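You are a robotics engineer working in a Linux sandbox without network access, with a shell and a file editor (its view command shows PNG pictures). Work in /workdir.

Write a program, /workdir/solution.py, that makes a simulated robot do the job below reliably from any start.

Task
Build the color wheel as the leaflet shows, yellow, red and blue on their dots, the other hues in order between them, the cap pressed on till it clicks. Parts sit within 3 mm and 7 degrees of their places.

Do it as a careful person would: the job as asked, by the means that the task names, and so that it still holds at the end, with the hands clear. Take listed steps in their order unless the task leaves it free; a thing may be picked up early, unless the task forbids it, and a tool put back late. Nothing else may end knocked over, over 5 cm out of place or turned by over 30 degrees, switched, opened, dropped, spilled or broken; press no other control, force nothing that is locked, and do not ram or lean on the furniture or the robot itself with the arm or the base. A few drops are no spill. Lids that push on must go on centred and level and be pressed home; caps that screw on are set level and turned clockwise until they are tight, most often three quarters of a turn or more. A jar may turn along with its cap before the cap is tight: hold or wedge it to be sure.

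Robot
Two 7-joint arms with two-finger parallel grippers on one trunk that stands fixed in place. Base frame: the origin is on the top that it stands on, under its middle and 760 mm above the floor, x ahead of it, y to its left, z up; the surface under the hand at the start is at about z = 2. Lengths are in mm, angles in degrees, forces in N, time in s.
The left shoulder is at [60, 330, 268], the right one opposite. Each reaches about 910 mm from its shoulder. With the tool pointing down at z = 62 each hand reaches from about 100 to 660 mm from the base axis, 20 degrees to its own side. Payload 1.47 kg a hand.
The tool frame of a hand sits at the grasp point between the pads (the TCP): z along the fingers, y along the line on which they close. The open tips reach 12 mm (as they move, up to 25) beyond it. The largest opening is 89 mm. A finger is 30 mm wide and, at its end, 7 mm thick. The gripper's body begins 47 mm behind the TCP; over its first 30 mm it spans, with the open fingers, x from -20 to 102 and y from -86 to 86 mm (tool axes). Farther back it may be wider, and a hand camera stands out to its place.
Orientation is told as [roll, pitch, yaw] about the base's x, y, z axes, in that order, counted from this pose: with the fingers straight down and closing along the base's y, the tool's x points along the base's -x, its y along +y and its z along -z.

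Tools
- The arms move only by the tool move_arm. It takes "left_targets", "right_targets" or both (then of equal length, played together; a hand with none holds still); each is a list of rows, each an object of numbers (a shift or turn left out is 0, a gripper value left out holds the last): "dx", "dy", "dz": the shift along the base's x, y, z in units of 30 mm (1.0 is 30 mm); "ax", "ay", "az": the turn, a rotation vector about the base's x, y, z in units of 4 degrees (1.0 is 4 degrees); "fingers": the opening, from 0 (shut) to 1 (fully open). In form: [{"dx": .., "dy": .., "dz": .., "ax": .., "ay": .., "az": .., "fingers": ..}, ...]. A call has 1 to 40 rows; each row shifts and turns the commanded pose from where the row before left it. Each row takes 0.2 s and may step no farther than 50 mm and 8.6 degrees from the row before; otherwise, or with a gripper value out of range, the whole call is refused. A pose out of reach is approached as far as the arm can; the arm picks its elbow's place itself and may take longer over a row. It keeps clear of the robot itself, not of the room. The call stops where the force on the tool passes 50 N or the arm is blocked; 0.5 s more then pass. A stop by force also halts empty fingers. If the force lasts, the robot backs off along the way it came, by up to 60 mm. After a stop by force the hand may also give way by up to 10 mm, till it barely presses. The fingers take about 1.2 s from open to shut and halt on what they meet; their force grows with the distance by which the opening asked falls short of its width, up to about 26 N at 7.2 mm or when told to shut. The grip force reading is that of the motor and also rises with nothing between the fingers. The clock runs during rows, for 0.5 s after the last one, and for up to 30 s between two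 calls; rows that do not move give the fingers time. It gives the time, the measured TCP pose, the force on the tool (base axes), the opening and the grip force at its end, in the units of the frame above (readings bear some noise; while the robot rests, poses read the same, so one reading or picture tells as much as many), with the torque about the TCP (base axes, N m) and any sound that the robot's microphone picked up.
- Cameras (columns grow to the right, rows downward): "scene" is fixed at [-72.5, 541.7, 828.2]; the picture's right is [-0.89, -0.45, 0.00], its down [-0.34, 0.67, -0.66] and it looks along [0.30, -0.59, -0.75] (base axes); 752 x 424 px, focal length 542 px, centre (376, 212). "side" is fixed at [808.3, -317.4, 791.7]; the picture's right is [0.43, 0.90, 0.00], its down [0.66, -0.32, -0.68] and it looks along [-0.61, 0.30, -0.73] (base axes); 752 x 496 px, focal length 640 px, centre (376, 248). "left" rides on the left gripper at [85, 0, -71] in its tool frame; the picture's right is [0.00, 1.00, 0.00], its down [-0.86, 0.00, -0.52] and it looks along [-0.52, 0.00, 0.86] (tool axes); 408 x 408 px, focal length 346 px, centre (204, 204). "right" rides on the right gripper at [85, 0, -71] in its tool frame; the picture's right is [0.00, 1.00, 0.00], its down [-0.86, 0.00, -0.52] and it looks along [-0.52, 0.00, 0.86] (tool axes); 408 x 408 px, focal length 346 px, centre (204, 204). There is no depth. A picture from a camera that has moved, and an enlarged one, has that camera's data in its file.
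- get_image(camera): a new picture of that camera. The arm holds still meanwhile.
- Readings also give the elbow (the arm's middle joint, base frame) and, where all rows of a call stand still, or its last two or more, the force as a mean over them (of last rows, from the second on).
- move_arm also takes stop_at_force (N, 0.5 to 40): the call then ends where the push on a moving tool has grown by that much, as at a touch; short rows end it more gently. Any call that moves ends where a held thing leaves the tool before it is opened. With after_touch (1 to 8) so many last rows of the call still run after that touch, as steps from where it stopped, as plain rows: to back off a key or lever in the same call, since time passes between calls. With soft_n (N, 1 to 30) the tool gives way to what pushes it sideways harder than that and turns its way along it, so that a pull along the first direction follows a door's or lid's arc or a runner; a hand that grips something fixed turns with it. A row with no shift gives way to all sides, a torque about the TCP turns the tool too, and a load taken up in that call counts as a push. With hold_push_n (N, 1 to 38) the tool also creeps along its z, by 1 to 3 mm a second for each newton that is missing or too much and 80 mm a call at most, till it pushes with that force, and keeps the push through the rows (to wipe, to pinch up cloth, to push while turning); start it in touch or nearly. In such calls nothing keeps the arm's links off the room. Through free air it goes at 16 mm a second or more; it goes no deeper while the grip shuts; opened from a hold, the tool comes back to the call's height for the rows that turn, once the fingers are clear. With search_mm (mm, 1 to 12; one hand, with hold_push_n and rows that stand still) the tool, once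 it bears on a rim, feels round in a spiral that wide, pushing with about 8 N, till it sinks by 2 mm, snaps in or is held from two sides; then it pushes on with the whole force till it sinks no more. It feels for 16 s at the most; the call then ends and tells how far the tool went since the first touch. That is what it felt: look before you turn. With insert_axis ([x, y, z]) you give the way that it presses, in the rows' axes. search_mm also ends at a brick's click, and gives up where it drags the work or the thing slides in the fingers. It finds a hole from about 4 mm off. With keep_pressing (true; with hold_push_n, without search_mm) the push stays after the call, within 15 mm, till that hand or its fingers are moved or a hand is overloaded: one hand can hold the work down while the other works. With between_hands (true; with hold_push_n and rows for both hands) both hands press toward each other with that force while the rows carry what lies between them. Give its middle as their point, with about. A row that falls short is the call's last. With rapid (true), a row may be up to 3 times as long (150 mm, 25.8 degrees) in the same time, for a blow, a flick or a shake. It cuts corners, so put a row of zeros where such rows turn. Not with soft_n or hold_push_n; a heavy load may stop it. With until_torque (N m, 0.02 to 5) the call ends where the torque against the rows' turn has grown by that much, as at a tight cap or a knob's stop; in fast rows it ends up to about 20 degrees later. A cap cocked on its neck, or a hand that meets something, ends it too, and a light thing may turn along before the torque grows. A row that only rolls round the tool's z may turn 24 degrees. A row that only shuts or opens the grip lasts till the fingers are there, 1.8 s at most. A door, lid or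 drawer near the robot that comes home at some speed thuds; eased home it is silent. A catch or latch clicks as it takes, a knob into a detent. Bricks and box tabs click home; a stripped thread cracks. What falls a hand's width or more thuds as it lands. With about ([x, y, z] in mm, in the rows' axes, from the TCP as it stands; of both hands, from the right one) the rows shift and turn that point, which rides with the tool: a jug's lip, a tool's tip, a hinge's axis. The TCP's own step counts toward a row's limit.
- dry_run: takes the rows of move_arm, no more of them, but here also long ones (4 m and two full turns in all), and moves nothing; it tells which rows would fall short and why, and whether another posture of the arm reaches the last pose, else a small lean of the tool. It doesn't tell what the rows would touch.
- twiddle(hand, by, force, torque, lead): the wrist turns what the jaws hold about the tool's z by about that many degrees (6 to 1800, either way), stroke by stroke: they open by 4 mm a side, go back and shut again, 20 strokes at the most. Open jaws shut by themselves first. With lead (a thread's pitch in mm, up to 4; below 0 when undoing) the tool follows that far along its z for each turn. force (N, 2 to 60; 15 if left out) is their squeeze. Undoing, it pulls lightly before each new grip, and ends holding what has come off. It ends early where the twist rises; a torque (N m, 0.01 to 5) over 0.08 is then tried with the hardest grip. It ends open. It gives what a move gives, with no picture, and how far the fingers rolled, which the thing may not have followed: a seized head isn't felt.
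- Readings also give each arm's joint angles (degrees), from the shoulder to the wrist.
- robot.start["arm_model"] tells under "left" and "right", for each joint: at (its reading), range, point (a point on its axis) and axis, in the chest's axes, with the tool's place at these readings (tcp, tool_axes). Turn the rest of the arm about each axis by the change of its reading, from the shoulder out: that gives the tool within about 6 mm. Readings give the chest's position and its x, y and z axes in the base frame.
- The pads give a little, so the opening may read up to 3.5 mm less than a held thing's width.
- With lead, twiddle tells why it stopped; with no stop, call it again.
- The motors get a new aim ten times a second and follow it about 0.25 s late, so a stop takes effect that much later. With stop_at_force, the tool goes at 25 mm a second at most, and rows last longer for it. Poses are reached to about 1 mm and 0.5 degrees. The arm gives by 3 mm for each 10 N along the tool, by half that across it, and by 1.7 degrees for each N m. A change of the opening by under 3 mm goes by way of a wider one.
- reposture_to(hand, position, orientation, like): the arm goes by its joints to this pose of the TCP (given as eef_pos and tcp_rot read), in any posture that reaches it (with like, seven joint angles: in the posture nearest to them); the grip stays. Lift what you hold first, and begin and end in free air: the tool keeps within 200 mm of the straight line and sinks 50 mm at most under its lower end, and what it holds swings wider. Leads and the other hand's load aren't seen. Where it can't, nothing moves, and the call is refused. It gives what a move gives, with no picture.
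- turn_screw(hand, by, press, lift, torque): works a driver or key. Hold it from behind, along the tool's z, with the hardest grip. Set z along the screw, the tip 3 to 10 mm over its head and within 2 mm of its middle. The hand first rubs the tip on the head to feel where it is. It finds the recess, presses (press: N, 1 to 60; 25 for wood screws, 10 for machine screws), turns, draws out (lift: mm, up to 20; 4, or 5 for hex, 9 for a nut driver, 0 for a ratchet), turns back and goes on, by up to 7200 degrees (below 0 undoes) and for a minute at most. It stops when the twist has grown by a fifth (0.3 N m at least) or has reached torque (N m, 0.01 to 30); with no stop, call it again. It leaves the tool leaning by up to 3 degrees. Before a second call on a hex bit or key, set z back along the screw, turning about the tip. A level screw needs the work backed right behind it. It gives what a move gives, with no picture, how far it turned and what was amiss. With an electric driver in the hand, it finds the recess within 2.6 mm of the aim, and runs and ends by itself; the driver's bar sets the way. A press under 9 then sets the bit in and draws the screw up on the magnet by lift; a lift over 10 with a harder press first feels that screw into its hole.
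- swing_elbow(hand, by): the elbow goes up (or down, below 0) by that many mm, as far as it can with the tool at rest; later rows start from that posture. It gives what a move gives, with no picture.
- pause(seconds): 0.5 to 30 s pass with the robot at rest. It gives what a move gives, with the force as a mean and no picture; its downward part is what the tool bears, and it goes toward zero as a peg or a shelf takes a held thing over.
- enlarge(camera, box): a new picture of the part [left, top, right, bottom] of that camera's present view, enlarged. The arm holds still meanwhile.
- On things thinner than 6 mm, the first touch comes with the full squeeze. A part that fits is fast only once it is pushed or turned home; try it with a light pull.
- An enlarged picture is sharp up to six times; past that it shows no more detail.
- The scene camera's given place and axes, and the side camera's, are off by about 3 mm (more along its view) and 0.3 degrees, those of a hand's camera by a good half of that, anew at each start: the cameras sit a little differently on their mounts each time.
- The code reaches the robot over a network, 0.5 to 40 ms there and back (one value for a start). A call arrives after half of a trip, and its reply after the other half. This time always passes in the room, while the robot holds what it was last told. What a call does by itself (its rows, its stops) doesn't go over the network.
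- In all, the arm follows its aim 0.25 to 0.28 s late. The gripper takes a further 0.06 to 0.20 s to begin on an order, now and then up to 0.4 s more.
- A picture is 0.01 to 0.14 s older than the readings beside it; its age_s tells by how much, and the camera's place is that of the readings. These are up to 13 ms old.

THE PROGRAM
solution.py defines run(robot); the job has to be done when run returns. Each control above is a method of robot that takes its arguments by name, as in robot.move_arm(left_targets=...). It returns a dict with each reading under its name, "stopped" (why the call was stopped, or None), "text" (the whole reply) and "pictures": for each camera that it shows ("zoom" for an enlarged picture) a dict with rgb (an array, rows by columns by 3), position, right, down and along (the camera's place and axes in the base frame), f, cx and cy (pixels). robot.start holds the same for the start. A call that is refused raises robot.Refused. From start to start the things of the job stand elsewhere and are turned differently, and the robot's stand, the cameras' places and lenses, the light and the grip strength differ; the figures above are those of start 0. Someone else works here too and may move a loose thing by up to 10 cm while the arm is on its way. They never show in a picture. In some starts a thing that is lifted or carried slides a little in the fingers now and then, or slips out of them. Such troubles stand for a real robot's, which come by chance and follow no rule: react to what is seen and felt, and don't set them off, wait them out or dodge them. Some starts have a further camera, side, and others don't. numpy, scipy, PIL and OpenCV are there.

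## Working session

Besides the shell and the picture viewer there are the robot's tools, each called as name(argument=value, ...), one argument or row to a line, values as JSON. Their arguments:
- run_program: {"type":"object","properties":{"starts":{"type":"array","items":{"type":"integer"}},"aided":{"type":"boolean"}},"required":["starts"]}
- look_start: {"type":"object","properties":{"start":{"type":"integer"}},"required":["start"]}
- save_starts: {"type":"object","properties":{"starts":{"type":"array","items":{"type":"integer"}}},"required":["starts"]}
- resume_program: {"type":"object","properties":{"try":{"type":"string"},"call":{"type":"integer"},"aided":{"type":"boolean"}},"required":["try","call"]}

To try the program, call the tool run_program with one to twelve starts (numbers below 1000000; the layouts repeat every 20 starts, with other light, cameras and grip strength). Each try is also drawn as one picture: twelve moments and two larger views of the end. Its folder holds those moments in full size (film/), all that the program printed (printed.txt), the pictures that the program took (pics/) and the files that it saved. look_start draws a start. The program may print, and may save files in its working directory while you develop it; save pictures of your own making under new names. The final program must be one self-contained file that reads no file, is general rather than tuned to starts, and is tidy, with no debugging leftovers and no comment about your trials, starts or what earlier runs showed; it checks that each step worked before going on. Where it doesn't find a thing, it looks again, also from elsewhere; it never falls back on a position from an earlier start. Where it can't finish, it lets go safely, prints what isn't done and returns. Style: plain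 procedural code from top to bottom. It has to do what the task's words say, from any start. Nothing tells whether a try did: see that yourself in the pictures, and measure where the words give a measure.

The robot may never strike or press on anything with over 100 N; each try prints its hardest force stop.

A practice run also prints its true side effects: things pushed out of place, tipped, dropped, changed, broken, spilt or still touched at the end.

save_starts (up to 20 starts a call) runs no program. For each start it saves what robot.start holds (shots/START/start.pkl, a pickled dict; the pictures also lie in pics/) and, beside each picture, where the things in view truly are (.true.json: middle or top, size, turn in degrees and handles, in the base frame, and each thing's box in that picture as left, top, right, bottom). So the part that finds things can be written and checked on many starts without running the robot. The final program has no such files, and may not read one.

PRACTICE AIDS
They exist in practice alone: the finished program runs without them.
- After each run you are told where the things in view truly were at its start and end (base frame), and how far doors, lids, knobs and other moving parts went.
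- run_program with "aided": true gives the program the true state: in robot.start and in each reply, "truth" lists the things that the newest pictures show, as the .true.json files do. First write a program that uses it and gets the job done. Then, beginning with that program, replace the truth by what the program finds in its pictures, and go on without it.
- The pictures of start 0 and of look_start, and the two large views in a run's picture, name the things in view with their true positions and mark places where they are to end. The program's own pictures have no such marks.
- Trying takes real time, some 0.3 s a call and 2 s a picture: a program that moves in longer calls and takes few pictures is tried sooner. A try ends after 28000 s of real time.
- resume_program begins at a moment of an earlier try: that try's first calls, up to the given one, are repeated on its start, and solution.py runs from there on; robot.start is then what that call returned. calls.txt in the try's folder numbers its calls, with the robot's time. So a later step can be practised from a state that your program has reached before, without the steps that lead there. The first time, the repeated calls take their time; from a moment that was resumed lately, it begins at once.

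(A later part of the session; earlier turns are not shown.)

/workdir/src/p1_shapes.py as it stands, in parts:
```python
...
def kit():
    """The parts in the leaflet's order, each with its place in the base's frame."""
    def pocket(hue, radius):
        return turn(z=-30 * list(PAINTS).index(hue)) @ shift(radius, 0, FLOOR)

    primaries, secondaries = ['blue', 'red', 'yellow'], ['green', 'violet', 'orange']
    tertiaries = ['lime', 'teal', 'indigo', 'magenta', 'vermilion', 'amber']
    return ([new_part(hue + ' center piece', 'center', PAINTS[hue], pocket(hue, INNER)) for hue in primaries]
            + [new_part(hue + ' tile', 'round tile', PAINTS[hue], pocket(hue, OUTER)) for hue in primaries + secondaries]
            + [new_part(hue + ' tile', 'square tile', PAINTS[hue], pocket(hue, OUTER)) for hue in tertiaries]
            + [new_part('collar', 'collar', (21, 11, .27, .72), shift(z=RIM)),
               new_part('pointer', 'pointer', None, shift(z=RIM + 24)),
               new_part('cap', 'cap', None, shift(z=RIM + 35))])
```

```bash
cd /workdir && grep -v "^\[[0-9 ]*\] look" runs/015_start7/log.txt | grep "plan\|travel\|!\|False" | cut -c1-220 | sed 's/  */ /g; s/center piece/cen/' | head -30
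```

```text
[71 120] plan blue cen left lean 0 pitch 0 c[ 0. 0. 20.] rest None 
[76 129] ! refused reposture_to it found no way there; nothing moved [ 182. -207. 112.] [ 77. 23. 0. 107. 0. 50. 111.]
[76 129] travel left False to [ 182. -206.9 111.5] y33.4 t180.0 at [365.3 200.9 265.9] y26.6 t179.7 q [ 22. -28. 1. 137. 0. 71. 49.] want [ 77. 23. 0. 107. 0. 50. 111.] 
[76 129] pick_up False w22.5 
[84 142] plan blue cen left lean 0 pitch 0 c[ 0. 0. 20.] rest None 
[88 149] ! refused reposture_to it found no way there; nothing moved [ 182. -207. 111.] [ 77. 23. 0. 107. 0. 50. 111.]
[88 149] travel left False to [ 181.8 -206.8 111. ] y33.4 t179.9 at [365.7 202.4 265.6] y66.8 t179.8 q [ 23. -28. -0. 138. -0. 71. 90.] want [ 77. 23. 0. 107. 0. 50. 111.] 
[88 149] pick_up False w22.5 
[96 162] plan blue cen left lean 0 pitch 0 c[ 0. 0. 20.] rest None 
[100 170] ! refused reposture_to it found no way there; nothing moved [ 182. -207. 111.] [ 77. 23. 0. 107. 0. 50. 81.]
[100 170] travel left False to [ 181.9 -207. 111.3] y3.4 t179.9 at [365.4 200.7 265.3] y71.5 t179.6 q [ 23. -28. 0. 137. -0. 71. 95.] want [ 77. 23. 0. 107. 0. 50. 81.] 
[100 170] pick_up False w22.5 
[108 183] plan blue cen right lean 30 pitch 30 c[12. 0. 22.] rest None 
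[150 232] plan red cen left lean 0 pitch 0 c[ 0. 0. 20.] rest None (1.0s)
[193 296] plan yellow cen left lean 0 pitch 0 c[ 0. 0. 20.] rest None 
[220 331] ! move_arm stopped in row 9 (left hand): the force on the tool changed by as much as was asked; the commanded pose now lies on the row's line, as far along as the tool got []
[233 349] plan yellow cen left lean 5 pitch 0 c[ 0. 0. 20.] rest None (1.0s)
[241 362] pick_up False w21.9 
[251 376] plan yellow cen right lean 11 pitch 15 c[-0. 0. 24.] rest None 
[270 402] ! move_arm stopped in row 9 (right hand): the force on the tool changed by as much as was asked; the commanded pose now lies on the row's line, as far along as the tool got []
[290 429] plan blue tile left lean 15 pitch 15 c[12. 0. 21.] rest None 
[316 458] ! move_arm stopped in row 8 (left hand): the force on the tool changed by as much as was asked; the commanded pose now lies on the row's line, as far along as the tool got []
[332 478] plan red tile right lean 28 pitch 0 c[ 0. 0. 20.] rest None 
[337 488] ! refused reposture_to it found no way there; nothing moved [153. 199. 104.] [ 89. 22. 0. 113. -37. 51. -86.]
[337 488] travel right False to [153.3 199. 104.4] y-156.9 t152.2 at [ 357.2 -213.5 261.6] y72.3 t162.0 q [ 33. -27. 1. 137. -17. 76. -35.] want [ 89. 22. 0. 113. -37. 51. -86.] 
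[337 488] pick_up False w21.8 
[345 501] plan red tile right lean 28 pitch 0 c[ 6. 0. 20.] rest None 
[349 510] ! refused reposture_to it found no way there; nothing moved [162. 193. 108.] [ 88. 21. 0. 114. -37. 51. -73.]
[349 510] travel right False to [161.6 192.8 108.3] y-173.4 t152.2 at [ 345.5 -111.1 227.9] y99.2 t159.0 q [ 48. -16. 1. 135. -21. 70. -43.] want [ 88. 21. 0. 114. -37. 51. -73.] 
[349 510] pick_up False w21.8 
```

```bash
cd /workdir && for s in 3 7; do grep -v "^\[[0-9 ]*\] look" runs/015_start$s/log.txt | tail -9 | cut -c1-250 | sed 's/  */ /g; s/center piece/cen/'; echo; done;  grep "inspect yellow\|misplacement yellow" runs/015_start7/log.txt | cut -c1-150
```

```text
[322 478] feel short 0.1 F[ 1.3 -0.2 -0.2] 
[325 483] pick_up True w12.3 
[328 486] held v74 w12.3 ('moved', array([ 0.3, 0. , -0.7, -0. , 1. , -0.1]), 'off', array([ 1.4, 0.4, 66.8, 0.3, -1.2, 0.1]))
[329 486] base_in_place 0.95 [-0.3 0.4 -0.3 0.1 -0. 0.1] 
[332 490] held v76 w12.3 ('moved', array([-0.4, -0.1, 0.3, -0. , 0.5, 0.2]), 'off', array([-0.5, 0.1, 8.9, -0. , -0.3, -0. ]))
[333 490] base_in_place 0.83 [-0.1 -0. -0.1 0.1 -0.1 0.1] 
[334 493] feel short 1.7 F[0.5 1.1 2.9] 
[344 504] inspect red tile 0.60 [233.6 2.7 29.7] y-118.9 t173.9 mid [234.1 1.6 17.3] v[78, 79] true [234.0, 2.0, 33.0] y-120.0 t0 (1.5s)
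[344 504] misplacement red tile 9.8 mm 174.0 deg [ -0.9 -0.4 9.8 -175. -1.9] 

[361 532] pick_up False w21.8 
[369 546] inspect red tile 0.82 [173.5 189.9 8.4] y23.1 t27.6 mid [167.7 189.8 19.5] v[86, 87] true [167.0, 190.0, 19.0] y19.0 t28 
[369 546] misplacement red tile 280.5 mm 132.9 deg [-244.1 -137.7 -11.8 24.4 -24.2] 
[369 546] plan red tile left lean 23 pitch 45 c[-12. 0. 22.] rest None 
[373 553] support 0.92 v[88] [173.5 189.8 8.4] y23.0 t27.5 
[376 559] feel short 0.7 F[ 0.3 0. -0.7] 
[379 563] pick_up True w12.3 
[379 563] ! refused reposture_to it found no way there; nothing moved [213. -89. 127.] [ 89. 17. 0. 119. -43. 72. 138.]
[379 563] travel left False to [213.5 -89.1 127. ] y24.9 t135.1 at [158.5 184.1 131.4] y161.9 t157.5 q [ 56. -33. -2. 162. 1. 74. -146.] want [ 89. 17. 0. 119. -43. 72. 138.] 

[193 296] inspect yellow center piece 0.94 [ 265.1 -212.8   10.2] y0.1 t0.0 mid [ 265.1 -212.8   22.7] v[47, 48] true [265.0, -213.0, 23.0] y0.0 t0 (1
[193 296] misplacement yellow center piece 195.4 mm 10.1 deg [ -42.3 -190.5  -10.4    0.1   -0. ] 
[233 349] inspect yellow center piece 0.71 [274.8 -17.6  22.8] y10.7 t5.1 mid [273.7 -17.8  35.2] v[56, 57] true [273.0, -18.0, 33.0] y10.0 t0 (1.4s)
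[233 349] misplacement yellow center piece 3.1 mm 5.1 deg [ 2.  -0.2  2.3 -0.1 -5.1] 
[251 376] inspect yellow center piece 0.69 [274.3 -17.6  21.8] y10.5 t4.5 mid [273.4 -17.7  34.3] v[59, 60] true [273.0, -18.0, 33.0] y10.0 t0 (1.1s)
[251 376] misplacement yellow center piece 2.1 mm 4.4 deg [ 1.5 -0.1  1.4 -0.2 -4.4] 
[280 414] inspect yellow center piece 0.57 [272.9 -17.3  21.2] y11.4 t0.2 mid [272.9 -17.3  33.7] v[66, 67] true [273.0, -17.0, 33.0] y10.0 t0 (1.1s)
[280 414] misplacement yellow center piece 0.9 mm 1.2 deg [ 0.1  0.4  0.8 -0.1  0. ] 
```

```bash
cd /workdir && ls && wc -l src/*.py && cat src/p0_head.py src/p1_shapes.py
```

```text
build.py
calshape.py
dbg.py
dev.py
geo.py
kin.py
lg.sh
lib0.py
lib1.py
mont.py
mont2.py
pics
runs
shots
solution.py
src
start0
sv.py
t1.py
t10.py
t11.py
t12.py
t13.py
t14.py
t15.py
t16.py
t17.py
t18.py
t2.py
t3.py
t4.py
t5.py
t6.py
t7.py
t8.py
t9.py
v
x1.py
   56 src/p0_head.py
  110 src/p1_shapes.py
  194 src/p2_vision.py
  211 src/p3_find.py
  293 src/p4_arm.py
  119 src/p5_table.py
  125 src/p6_plan.py
  156 src/p7_job.py
 1264 total
"""Builds the color wheel: center pieces, twelve tiles, collar, pointer and cap.

Every part is located by fitting its shape to hand-camera pictures, measured again in the fingers over its
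place, lowered by touch and checked once it is let go. Lengths are in mm, angles in degrees, forces in N.
"""
import collections
import itertools

import cv2
import numpy as np
from scipy.spatial import ConvexHull
from scipy.spatial.transform import Rotation


# ---------------------------------------------------------------- frames

def frame(axes=np.eye(3), origin=(0, 0, 0)):
    pose = np.eye(4)
    pose[:3, :3], pose[:3, 3] = axes, origin
    return pose


def shift(x=0, y=0, z=0):
    return frame(origin=(x, y, z))


def turn(x=0, y=0, z=0):
    return frame(Rotation.from_rotvec([x, y, z], degrees=True).as_matrix())


def inverse(pose):
    return np.linalg.inv(pose)


def place(pose, points):
    """Points given in a frame (or in a stack of frames), as seen from outside it."""
    return np.asarray(points, float) @ np.swapaxes(pose[..., :3, :3], -1, -2) + pose[..., None, :3, 3]


def twist(pose):
    """The shift and the rotation vector of a pose."""
    return np.r_[pose[:3, 3], Rotation.from_matrix(pose[:3, :3]).as_rotvec(degrees=True)]


def untwist(six):
    return shift(*six[:3]) @ turn(*six[3:])


def tilt(pose):
    return np.degrees(np.arccos(np.clip(pose[..., 2, 2], -1, 1)))


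def unit(vectors):
    return vectors / (np.linalg.norm(vectors, axis=-1, keepdims=True) + 1e-12)


# ---------------------------------------------------------------- shapes of the kit

def circle(radius, sides=24, phase=0.0):
    angle = np.radians(phase + np.arange(sides) * 360 / sides)
    return radius * np.c_[np.cos(angle), np.sin(angle)]


def mirrored(half):
    """A counterclockwise outline from its half at positive y."""
    return np.array(half + [(x, -y) for x, y in half[::-1] if y], float)


def solid(outline, *levels):
    """The corners of a convex solid: an outline at several heights, each drawn in by some mm."""
    side = unit(np.roll(outline, -1, 0) - outline)
    inward = np.c_[-side[:, 1], side[:, 0]]
    before = np.roll(inward, 1, 0)
    mitre = (inward + before) / (1 + (inward * before).sum(1, keepdims=True))
    return np.concatenate([np.c_[outline + inset * mitre, np.full(len(outline), z)] for z, inset in levels])


def box(xs, ys, zs):
    return np.array(list(itertools.product(xs, ys, zs)), float)


def faces(corners):
    return np.unique(ConvexHull(corners).equations.round(4), axis=0)


def edge_samples(start, end, normal_a, normal_b, spacing):
    """Rows of: point, piece of edge, and the normals of the two faces that meet there."""
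    count = max(1, round(np.linalg.norm(end - start) / spacing))
    piece = (end - start) / count
    return [np.r_[start + (i + .5) * piece, piece, normal_a, normal_b] for i in range(count)]


def shape(solids, marks=(), spacing=2.0):
    """A thing made of convex solids; marks are further edges on it: (outline, height, +1 facing up or -1 down)."""
    rows, sharp = [], []
    for corners in solids:
        hull = ConvexHull(corners)
        for i, j in zip(np.repeat(np.arange(len(hull.simplices)), 3), hull.neighbors.ravel()):
            a, b = hull.equations[i, :3], hull.equations[j, :3]
            if i < j and a @ b < .9995:
                start, end = corners[np.intersect1d(hull.simplices[i], hull.simplices[j])]
                samples = edge_samples(start, end, a, b, spacing)
                rows += samples
                sharp += [a @ b < .5] * len(samples)
    for outline, z, facing in marks:
        rim = np.c_[outline, np.full(len(outline), z)]
        for start, end in zip(rim, np.roll(rim, 1, 0)):
            samples = edge_samples(start, end, (0, 0, facing), (0, 0, facing), spacing)
            rows += samples
            sharp += [True] * len(samples)
    corners = np.concatenate(solids)
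    return {'edges': np.array(rows).reshape(-1, 4, 3), 'sharp': np.array(sharp), 'solids': solids,
            'faces': [faces(s) for s in solids], 'corners': corners[ConvexHull(corners).vertices]}


def plate(half):
    return solid(mirrored(half), (0, 1), (1, 0), (8.2, 0), (8.9, .7))


# A part's frame: z up from its bottom, through its knob or hole; x outward once it is in the wheel.
FLOOR, RIM, PIN_TOP, INNER, OUTER = 18.0, 23.1, 66.0, 30.1, 67.2
RIM_OUTLINE = circle(89.8 / np.cos(np.radians(15)), 12, 15)
ROUND_KNOB = solid(circle(6.1), (8, 0), (24.3, 0), (25, .7))
SQUARE_KNOB = solid(mirrored([(5.75, 5.75), (-5.75, 5.75)]), (8, 0), (21.6, 0), (22.3, .7))
TILE = plate([(14.95, 20.1), (-14.95, 12.1)])
BLADE = mirrored([(61, .1), (8, 6.15)])
SHAPES = {
    'center': shape([plate([(18.5, 13.0), (5.4, 35.7), (-4.4, 41.2), (-18.95, 16.05)]), ROUND_KNOB]),
    'round tile': shape([TILE, ROUND_KNOB]),
    'square tile': shape([TILE, SQUARE_KNOB]),
    'collar': shape([solid(circle(8.45), (.4, 0), (23.6, 0))], [(circle(4.4), 23.7, 1), (circle(4.4), .3, -1)]),
    'pointer': shape([solid(circle(10.8), (.2, 0), (10.8, 0))] + [solid(s * BLADE, (4.3, 0), (6.7, 0)) for s in (1, -1)]),
    'cap': shape([solid(circle(8), (0, 0), (12.1, 0), (15.1, 1.4))], [(circle(6.6), 15.1, 1), (circle(4.2), -.01, -1)]),
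}
BASE = shape([solid(circle(3.85), (RIM, 0), (PIN_TOP - 2, 0), (PIN_TOP, 2))],
             [(RIM_OUTLINE, RIM, 1), (circle(9.5), RIM - .2, 1)]
             + [(circle(9.4, 16) + r * way, FLOOR + .2, 1) for way in circle(1, 3) for r in (INNER, OUTER)], 3.5)
TRAY = shape([box((-89.7, 89.7), (-112.7, 112.7), (-8, 0))], spacing=5)

# Clockwise round the wheel from the yellow dot: hue, its spread, least and most saturation.
PAINTS = {'yellow': (54, 9, .5, 2), 'amber': (39, 7.5, .58, 2), 'orange': (22, 6, .58, 2),
          'vermilion': (11.5, 5, .55, 2), 'red': (359, 7, .48, 2), 'magenta': (329, 15, .4, 2),
          'violet': (277, 16, .3, 2), 'indigo': (246, 13, .3, 2), 'blue': (221, 12, .42, 2),
          'teal': (183, 18, .36, 2), 'green': (129, 22, .36, 2), 'lime': (85, 16, .48, 2)}


def new_part(name, kind, paint, home):
    return {'name': name, 'kind': kind, 'shape': SHAPES[kind], 'paint': paint, 'home': home, 'pose': None,
            'views': [], 'failed': [], 'done': False}


def kit():
    """The parts in the leaflet's order, each with its place in the base's frame."""
    def pocket(hue, radius):
        return turn(z=-30 * list(PAINTS).index(hue)) @ shift(radius, 0, FLOOR)

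    primaries, secondaries = ['blue', 'red', 'yellow'], ['green', 'violet', 'orange']
    tertiaries = ['lime', 'teal', 'indigo', 'magenta', 'vermilion', 'amber']
    return ([new_part(hue + ' center piece', 'center', PAINTS[hue], pocket(hue, INNER)) for hue in primaries]
            + [new_part(hue + ' tile', 'round tile', PAINTS[hue], pocket(hue, OUTER)) for hue in primaries + secondaries]
            + [new_part(hue + ' tile', 'square tile', PAINTS[hue], pocket(hue, OUTER)) for hue in tertiaries]
            + [new_part('collar', 'collar', (21, 11, .27, .72), shift(z=RIM)),
               new_part('pointer', 'pointer', None, shift(z=RIM + 24)),
               new_part('cap', 'cap', None, shift(z=RIM + 35))])
```

```bash
cd /workdir && cat src/p2_vision.py
```

```text
# ---------------------------------------------------------------- fitting shapes to pictures

TABLE, TRAY_TOP = 1.8, 10.0
MOUNT = {}


def camera_given(picture):
    u, _, v = np.linalg.svd(np.array([picture['right'], picture['down'], picture['along']], float).T)
    return frame(u @ v, picture['position'])


def make_view(picture, hand, tool, width):
    """A hand camera's picture, with the fingers that hide part of it."""
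    fingers = [box((-16.5, 16.5), (s * (width / 2 - .3), s * (width / 2 + 9)), (-20, fingertip(width) + 1))
               for s in (-1, 1)]
    fingers += [box((-15, 15), (s * width / 2, s * (width / 2 + out)), (-60, end))
                for s in (-1, 1) for out, end in ((15, fingertip(width) - 10), (52, fingertip(width) - 36))]
    view = {'rgb': cv2.GaussianBlur(picture['rgb'].astype(np.float32) / 255, (0, 0), .7), 'hand': hand,
            'tool': tool, 'f': picture['f'], 'centre': np.array([picture['cx'], picture['cy']]) - .5,
            'fingers': [moved_faces(tool, faces(f)) for f in fingers]}
    size = view['rgb'].shape[1::-1]
    grid = np.stack(np.meshgrid(*[(np.arange(68) + .5) * n / 68 - .5 for n in size]), -1).reshape(-1, 2)
    hidden = crosses(np.tile(camera(view)[:3, 3], (len(grid), 1)), 300 * rays(view, grid), view['fingers'])
    view['clear'] = cv2.resize(1 - hidden.reshape(68, 68).astype(np.float32), size)
    return view


def fingertip(width):
    """How far the tips reach beyond the tool's point at this opening."""
    return np.interp(width, (0, 30, 50, 70, 89), (25, 25, 23, 19, 12))


def moved_faces(pose, planes):
    normals = planes[:, :3] @ pose[:3, :3].T
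    return np.c_[normals, planes[:, 3] - normals @ pose[:3, 3]]


def camera(view):
    return view['tool'] @ MOUNT[view['hand']]


def project(view, points):
    """Pixels and depths of points."""
    local = place(inverse(camera(view)), points)
    depth = np.maximum(local[..., 2], 1e-3)
    return view['centre'] + view['f'] * local[..., :2] / depth[..., None], depth


def rays(view, pixels):
    flat = (np.asarray(pixels, float) - view['centre']) / view['f']
    return np.concatenate([flat, np.ones(flat.shape[:-1] + (1,))], -1) @ camera(view)[:3, :3].T


def in_picture(view, pixels, margin=0):
    return ((pixels >= margin) & (pixels <= np.array(view['rgb'].shape[1::-1]) - 1 - margin)).all(-1)


def pick(image, pixels):
    """The image's values at a two-dimensional array of pixels."""
    return cv2.remap(image, pixels.astype(np.float32), None, cv2.INTER_LINEAR, borderMode=cv2.BORDER_REPLICATE)


def crosses(starts, steps, solids):
    """Which of the segments pass through one of the solids, given by their faces."""
    hit = np.zeros(len(starts), bool)
    for planes in solids:
        height, rate = starts @ planes[:, :3].T + planes[:, 3], steps @ planes[:, :3].T
        at = -height / np.where(rate == 0, 1e-12, rate)
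        hit |= np.where(rate < 0, at, 0).max(1, initial=0) < np.where(rate >= 0, at, 1).min(1, initial=1)
    return hit


def likeness(paint, rgb):
    """From 0 to 1: how well colors match a paint (hue, its spread, least and most saturation)."""
    hue, spread, least, most = paint
    hsv = cv2.cvtColor(rgb, cv2.COLOR_RGB2HSV)
    off = np.abs((hsv[..., 0] - hue + 180) % 360 - 180)
    return (np.clip(2 - 1.5 * off / spread, 0, 1) * np.clip((hsv[..., 1] - least) / .1 + .5, 0, 1)
            * np.clip((most - hsv[..., 1]) / .1 + .5, 0, 1))


def visible_edges(view, form, pose, others=()):
    """The edge samples that a view shows: points, pieces of edge, outward directions, and which are outline."""
    point, piece, a, b = form['edges'].transpose(1, 0, 2)
    eye = camera(view)[:3, 3]
    back = place(inverse(pose), [eye]) - point
    front_a, front_b = (a * back).sum(1) > 0, (b * back).sum(1) > 0
    contour = front_a != front_b
    keep = contour | (front_a & front_b & form['sharp'])
    keep &= in_picture(view, project(view, place(pose, point))[0], 4)
    point, piece, back, contour = point[keep], piece[keep], back[keep], contour[keep]
    outward = unit(np.cross(piece, back))
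    outward *= np.where((outward * (a + b)[keep]).sum(1) < 0, -1, 1)[:, None]
    beside = point + .3 * outward * contour[:, None] + .3 * unit(back)
    world = place(pose, point)
    keep = ~crosses(beside, back, form['faces']) & ~crosses(world, eye - world, view['fingers'] + list(others))
    outline = contour & ~crosses(beside, -back, form['faces'])
    return world[keep], piece[keep] @ pose[:3, :3].T, outward[keep] @ pose[:3, :3].T, outline[keep]


def match_edges(view, form, pose, paint, reach, others=()):
    """Looks across each visible edge, up to reach mm, for the nearest clear step in color.

    Gives the points, their outward directions, the mm that they are off, the step's strength from 0 to 1,
    the length of edge that each stands for, and the size of a pixel there."""
    point, piece, outward, outline = visible_edges(view, form, pose, others)
    if len(point) == 0:
        return None
    pixel, depth = project(view, point)
    grain = depth / view['f']
    span = np.maximum(reach, 2 * grain)
    steps = np.linspace(-1.5, 1.5, 37)
    across = project(view, point + outward)[0] - pixel
    line = pixel[:, None] + (span[:, None] * steps)[..., None] * across[:, None]
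    lag = (np.maximum(grain, span / 12)[:, None] * across)[:, None]
    inner, outer = pick(view['rgb'], line - lag), pick(view['rgb'], line + lag)
    change = outer - inner
    change -= .55 * change.mean(2, keepdims=True)
    step = np.linalg.norm(change, axis=2) / ((inner + outer).mean((1, 2))[:, None] + .08)
    gate = np.ones_like(step)
    if paint:
        paint = (paint[0], 1.7 * paint[1], paint[2] - .05, paint[3])
        fits = likeness(paint, pick(view['rgb'], line - 2 * lag))
        gate = np.where(outline[:, None], fits * (1.05 - likeness(paint, pick(view['rgb'], line + 2 * lag))), .5 * fits)
    peak = (step >= np.roll(step, 1, 1)) & (step > np.roll(step, -1, 1)) & (np.abs(steps) < 1.4)
    strength = gate * step / (step + .03) * peak
    best, rows = (strength * np.sqrt(step) * np.exp(-steps ** 2)).argmax(1), np.arange(len(point))
    left, middle, right = step[rows, best - 1], step[rows, best], step[rows, (best + 1) % 37]
    off = span * (steps[best] + np.clip((left - right) / (2 * (left + right - 2 * middle) - 1e-9), -1, 1) / 12)
    length = np.linalg.norm(np.cross(piece, unit(camera(view)[:3, 3] - point)), axis=1) * np.where(outline, 1, .5)
    return point, outward, off, strength[rows, best], length, grain


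def edge_weights(match, reach):
    _, _, off, strength, length, grain = match
    noise = np.hypot(.15, .4 * grain)
    return strength * length / 6 / noise ** 2 / (1 + (off / np.maximum(reach / 2, 1.5 * noise)) ** 2) ** 2


def slopes(match, axes):
    """How far each edge moves outward per mm along and per degree about the axes."""
    point, outward = match[:2]
    return np.c_[outward @ axes[:3, :3], np.radians(np.cross(point - axes[:3, 3], outward)) @ axes[:3, :3]]


def fit(views, form, pose, paint, play, reaches=(4, 3, 2, 1.5, 1, .7, .7), others=(), axes=None):
    """Moves a shape till its edges meet those in the views. play: how far it may be off, along and about the axes.

    Gives the pose and the share of its visible edges that the views bear out."""
    axes = pose if axes is None else axes
    stiffness, moved, local = np.diag(1 / np.array(play, float) ** 2), np.zeros(6), inverse(axes) @ pose
    share = 0
    for reach in reaches:
        normal, pull, found, total = stiffness.copy(), -stiffness @ moved, 0, 1e-9
        for view in views:
            match = match_edges(view, form, pose, paint, reach, others)
            if match:
                _, _, off, strength, length, grain = match
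                slope = slopes(match, axes @ shift(*moved[:3]))
                weighted = slope.T * edge_weights(match, reach)
                normal, pull = normal + weighted @ slope, pull + weighted @ off
                found += (length * np.minimum(1, 1.5 * strength) * np.exp(-(off / np.hypot(.6, grain)) ** 2)).sum()
                total += length.sum()
        step = np.linalg.solve(normal, pull)
        moved = twist(shift(*(moved[:3] + step[:3])) @ turn(*step[3:]) @ turn(*moved[3:]))
        pose, share = axes @ untwist(moved) @ local, found / total
    return pose, share


def support(views, part, pose, others=()):
    """The share of a part's edges that the views bear out at a pose."""
    return fit(views, part['shape'], pose, part['paint'], [.01] * 6, (1,), others)[1]


def calibrate(views, pose):
    """Fits the base and the small errors of both cameras' mounts together."""
    stiffness = np.diag(1 / np.r_[[20, 20, 1, 2, 2, 20], np.tile([2, 2, 2, .15, .15, .15], 2)] ** 2)
    moved, blocks = np.r_[0, 0, pose[2, 3] - TABLE, np.zeros(15)], {'left': slice(6, 12), 'right': slice(12, 18)}
    for reach in (5, 4, 3, 3, 2, 2, 1.5, 1, 1, .7, .7):
        normal, pull = stiffness.copy(), -stiffness @ moved
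        for view in views:
            match = match_edges(view, BASE, pose, None, reach)
            if match:
                slope = np.zeros((len(match[0]), 18))
                slope[:, :6], slope[:, blocks[view['hand']]] = slopes(match, pose), -slopes(match, camera(view))
                weighted = .15 * slope.T * edge_weights(match, reach)
                normal, pull = normal + weighted @ slope, pull + weighted @ match[2]
        step = np.linalg.solve(normal, pull)
        moved, pose = moved + step, pose @ untwist(step[:6])
        for hand, block in blocks.items():
            MOUNT[hand] = MOUNT[hand] @ untwist(step[block])
    return pose
```

```bash
cd /workdir && cat src/p3_find.py
```

```text
# ---------------------------------------------------------------- finding things

NEAR, FAR, SIDE, PLAN = 50, 470, 700, 2.0
LEAFLET_WIDTH = 430


def on_level(view, pixels, z):
    eye, ray = camera(view)[:3, 3], rays(view, pixels)
    return eye + ray * ((z - eye[2]) / np.minimum(ray[..., 2:], -1e-3))


def sees(view, point, radius):
    """Whether a level disc lies in the picture and clear of the fingers."""
    pixels = project(view, point + np.c_[circle(radius, 8), np.zeros(8)])[0]
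    return in_picture(view, pixels, 2).all() and pick(view['clear'], pixels[None]).min() > .5


def level_grid(z):
    return np.stack(np.meshgrid(np.arange(NEAR, FAR, PLAN), np.arange(-SIDE, SIDE, PLAN), z, indexing='ij'), -1)[:, :, 0]


def top_view(views, grid, images=None):
    """The mean of the views, or of other images of the same, on a grid of points; and where any of them sees it."""
    total, count = 0, 1e-3
    for view, image in zip(views, images or [view['rgb'] for view in views]):
        pixels = project(view, grid)[0]
        seen = (in_picture(view, pixels, 2) * pick(view['clear'], pixels))[..., None]
        total, count = total + seen * pick(image, pixels), count + seen
    return (total / count).astype(np.float32), count[..., 0] > .5


def shade_steps(colors, axis, length):
    """The step in color along one axis of a top view, averaged over so many mm along the other."""
    shade, cells = np.log(colors + .05), int(length / PLAN)
    return cv2.blur(np.roll(shade, -2, axis) - np.roll(shade, 2, axis), (1, cells) if axis else (cells, 1))


def find_leaflet(views):
    """The middle of the leaflet's bright foot."""
    grid = level_grid(TABLE)
    colors, seen = top_view(views, grid)
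    usable = (cv2.erode(seen.astype(np.uint8), np.ones((7, 1), np.uint8), borderValue=0) > 0) & (grid[..., 0] > 300)
    rise = np.clip(shade_steps(colors, 0, 20).mean(2), -.5, 1) * usable
    return grid.reshape(-1, 3)[cv2.blur(rise, (int(LEAFLET_WIDTH / PLAN), 3)).argmax()]


def find_trays(views, foot):
    """The poses of the two trays before the leaflet, as far as they are found."""
    half_x, half_y = (TRAY['corners'].max(0)[:2] / PLAN).astype(int)
    scores, spots, yaws = [], [], (0, -4, 4, -8, 8)
    for yaw in yaws:
        grid = place(turn(z=yaw), level_grid(TRAY_TOP) - (250, 0, 0)) + (250, 0, 0)
        colors, seen = top_view(views, grid)
        score = -8 * cv2.blur(np.minimum(np.abs(cv2.Laplacian(np.log(colors.mean(2) + .05), -1)), .1), (2 * half_y - 8, 2 * half_x - 8))
        for axis, half, other in ((0, half_x, half_y), (1, half_y, half_x)):
            step = shade_steps(colors, axis, 2 * other * PLAN)
            step = np.sqrt(np.linalg.norm(step - .7 * step.mean(2, keepdims=True), axis=2))
            score += np.roll(step, half, axis) + np.roll(step, -half, axis)
        whole = cv2.erode(seen.astype(np.uint8), np.ones((2 * half_x + 7, 2 * half_y + 7), np.uint8), borderValue=0)
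        scores.append(np.where((whole > 0) & (grid[..., 0] < foot - 90), score, -np.inf))
        spots.append(grid)
    scores, spots, trays = np.array(scores), np.array(spots), []
    for _ in range(2):
        best = np.unravel_index(scores.argmax(), scores.shape)
        pose, share = fit(views, TRAY, shift(*spots[best]) @ turn(z=yaws[best[0]]), None, (15, 15, .3, .1, .1, 3), (6, 4, 3, 2, 1.5))
        trays += [pose] if share > .35 else []
        scores[np.abs(spots[..., 1] - pose[1, 3]) < 300] = -np.inf
    return trays


def find_base(views, others=()):
    """The base, from its dots or the pieces on them; None if it is not in the views."""
    grid = level_grid(RIM)
    painted = [np.dstack([likeness(PAINTS[hue], view['rgb']) for hue in ('yellow', 'blue', 'red')]) for view in views]
    maps = cv2.GaussianBlur(top_view(views, grid, painted)[0], (0, 0), 2.5).transpose(2, 0, 1) + .03
    guesses = []
    for yaw in range(0, 360, 4):
        score = np.prod([np.roll(m, -np.round(r * way / PLAN).astype(int), (0, 1))
                         for m, way in zip(maps, circle(1, 3, yaw)) for r in (INNER, OUTER)], 0)
        guesses.append((score.max(), yaw, *grid.reshape(-1, 3)[score.argmax(), :2]))
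    _, yaw, x, y = max(guesses)
    views = [view for view in views if sees(view, (x, y, 23), 25)]
    pose, share = fit(views, BASE, shift(x, y, TABLE) @ turn(z=yaw), None, (20, 20, 2, 1, 1, 10),
                      (8, 6, 5, 4, 3, 2, 2, 1.5), others)
    return pose if share > .25 else None


def presence(view, part):
    """From 0 to 1 for each pixel: how much it looks like the part."""
    if part['paint']:
        return likeness(part['paint'], view['rgb'])
    if 'ground' not in view:
        small = cv2.resize((255 * view['rgb']).astype(np.uint8), None, fx=.25, fy=.25, interpolation=cv2.INTER_AREA)
        across = 60 * view['f'] / max(camera(view)[2, 3], 100)
        ground = cv2.medianBlur(small, min(int(across / 8) * 2 + 1, 99))
        view['ground'] = cv2.resize(ground, view['rgb'].shape[1::-1]).mean(2) / 255 + .01
    ratio, grey = view['rgb'].mean(2) / view['ground'], likeness((0, 999, -1, .27), view['rgb'])
    return grey * np.clip(((ratio - 1.15) if part['kind'] == 'cap' else (.78 - ratio)) / .1 + .5, 0, 1)


def blobs(view, part):
    """Patches of about the part's size and color: where each lies, its outline, and whether it is cut off."""
    least, most, thin = {'center': (700, 4200, 12), 'collar': (120, 800, 8), 'cap': (60, 550, 6),
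                         'pointer': (300, 1800, 3)}.get(part['kind'], (350, 2000, 10))
    mask = ((presence(view, part) > .5) & (view['clear'] > .5)).astype(np.uint8)
    grain = np.linalg.norm(on_level(view, view['centre'], 18) - camera(view)[:3, 3]) / view['f']
    brush = cv2.getStructuringElement(cv2.MORPH_ELLIPSE, (int(thin / grain / 2) * 2 + 1,) * 2)
    mask = cv2.morphologyEx(mask, cv2.MORPH_CLOSE, np.ones((3, 3), np.uint8))
    filled = mask.copy()
    for contour in cv2.findContours(mask, cv2.RETR_CCOMP, cv2.CHAIN_APPROX_SIMPLE)[0]:
        if part['kind'] == 'collar' and cv2.contourArea(contour) * grain ** 2 < 250:
            cv2.fillPoly(filled, [contour], 1)
    mask = filled & cv2.dilate(cv2.morphologyEx(filled, cv2.MORPH_OPEN, brush), brush)
    border = cv2.erode((view['clear'] > .5).astype(np.uint8), np.ones((5, 5), np.uint8), borderValue=0) == 0
    found = []
    for contour in cv2.findContours(mask, cv2.RETR_EXTERNAL, cv2.CHAIN_APPROX_NONE)[0]:
        outline, moments = contour[:, 0], cv2.moments(contour)
        if moments['m00'] > 8:
            point = on_level(view, np.array([moments['m10'], moments['m01']]) / moments['m00'], 18)
            area = moments['m00'] * (project(view, [point])[1][0] / view['f']) ** 2
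            if least < area < most and NEAR < point[0] < FAR and abs(point[1]) < SIDE:
                found.append({'view': view, 'point': point, 'outline': outline,
                              'cut': border[outline[:, 1], outline[:, 0]].any()})
    return found


def attitudes():
    """Ways in which a part may lie, in classes from flat to upside down."""
    classes = [[(0, 0)], [(t, a) for t in (13, 26, 40) for a in range(0, 360, 30)],
               [(t, a) for t in (65, 90) for a in range(0, 360, 30)],
               [(t, a) for t in (115, 140) for a in range(0, 360, 30)] + [(180, 0)]]
    return [(Rotation.from_euler('z', [[yaw] for yaw in range(0, 360, 8) for _ in tilts], degrees=True)
             * Rotation.from_euler('zxz', [(-a, t, a) for t, a in tilts] * 45, degrees=True)).as_matrix()
            for tilts in classes]


ATTITUDES = attitudes()


def guesses_from(group, form):
    """For each class of attitude, the poses whose outlines best touch those of the blobs."""
    normals, offsets = [], []
    for blob in group:
        view, ways = blob['view'], circle(1, 20)
        ends = blob['outline'][(blob['outline'] @ ways.T).argmax(0)] + .5 * ways
        normal = unit(np.cross(rays(view, ends + ways[:, ::-1] * (-1, 1)), rays(view, ends)))
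        normals.append(normal)
        offsets.append(normal @ camera(view)[:3, 3])
    normals, offsets = np.concatenate(normals + [[(0, 0, -1)]]), np.concatenate(offsets + [[-6]])
    weights = np.r_[np.ones(len(offsets) - 1), .3]
    guesses = []
    for rank, turns in enumerate(ATTITUDES):
        reach = np.concatenate([((normals @ some) @ form['corners'].T).max(2) for some in np.array_split(turns, 15)])
        origin = np.linalg.lstsq(normals * weights[:, None], ((offsets - reach) * weights).T, rcond=None)[0].T
        miss = (offsets - reach - origin @ normals.T)[:, :-1]
        cost = np.log1p(((miss - np.clip(np.median(miss, 1, keepdims=True), -1, 1)) / 1.5) ** 2).mean(1)
        for _ in range(2 if rank < 2 else 1):
            best = cost.argmin()
            guesses.append((cost[best] + .04 * rank, frame(turns[best], origin[best])))
            cost = np.where((turns * turns[best]).sum((1, 2)) > 2.5, 9, cost)
    return sorted(guesses, key=lambda guess: guess[0])


def middle(part, pose=None):
    return place(part['pose'] if pose is None else pose, [(0, 0, part['shape']['corners'][:, 2].max() / 2)])[0]


def lowest(part, pose):
    return place(pose, part['shape']['corners'])[:, 2].min()


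def settle(views, part, pose, reaches=(3, 2, 1.5, 1, .7, .7), others=()):
    """Fits a part at rest; one that is nearly level is taken to lie flat."""
    axes = frame(origin=middle(part, pose))
    pose, share = fit(views, part['shape'], pose, part['paint'], (15, 15, 5, 10, 10, 20), reaches, others, axes)
    if tilt(pose) < 8:
        level = frame(Rotation.align_vectors([(0, 0, 1)], [pose[:3, 2]])[0].as_matrix() @ pose[:3, :3], pose[:3, 3])
        level, as_good = fit(views, part['shape'], level, part['paint'], (15, 15, 5, .2, .2, 20), reaches[-3:], others)
        if as_good > share - .03:
            return level, as_good
    return pose, share


def likely(part, pose, share):
    """The share of edges that bear a pose out, less for poses in which the part seldom lies."""
    return (share - .06 * (tilt(pose) > 8) - .04 * (tilt(pose) > 55)) * (-5 < lowest(part, pose) < 70)


def sightings(views, part, near=None, within=np.inf, others=()):
    """Where the part may be in the views: (how well it fits, pose, views that show it), the best first."""
    left = [blob for view in views for blob in blobs(view, part)
            if near is None or np.linalg.norm(blob['point'][:2] - near[:2]) < within]
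    found = []
    while left:
        seed = min(left, key=lambda blob: blob['cut'])
        close = [np.linalg.norm(blob['point'] - seed['point']) < 20 for blob in left]
        group, left = list(itertools.compress(left, close)), [b for b, c in zip(left, close) if not c]
        group = [blob for blob in group if not blob['cut']] or group
        showing = [view for view in views if sees(view, seed['point'], 8)]
        if len(showing) < 2 or 3 * len(group) < len(showing):
            continue
        guesses = guesses_from(group, part['shape'])
        tried = []
        for cost, guess in guesses:
            if cost < guesses[0][0] + (.25 if part['paint'] else 1):
                pose, share = settle(showing, part, guess, (4, 3, 2, 1.5, 1), others)
                tried.append((likely(part, pose, share), pose, showing))
        found += sorted(tried, key=lambda one: -one[0])[:1]
    return sorted(found, key=lambda one: -one[0])
```

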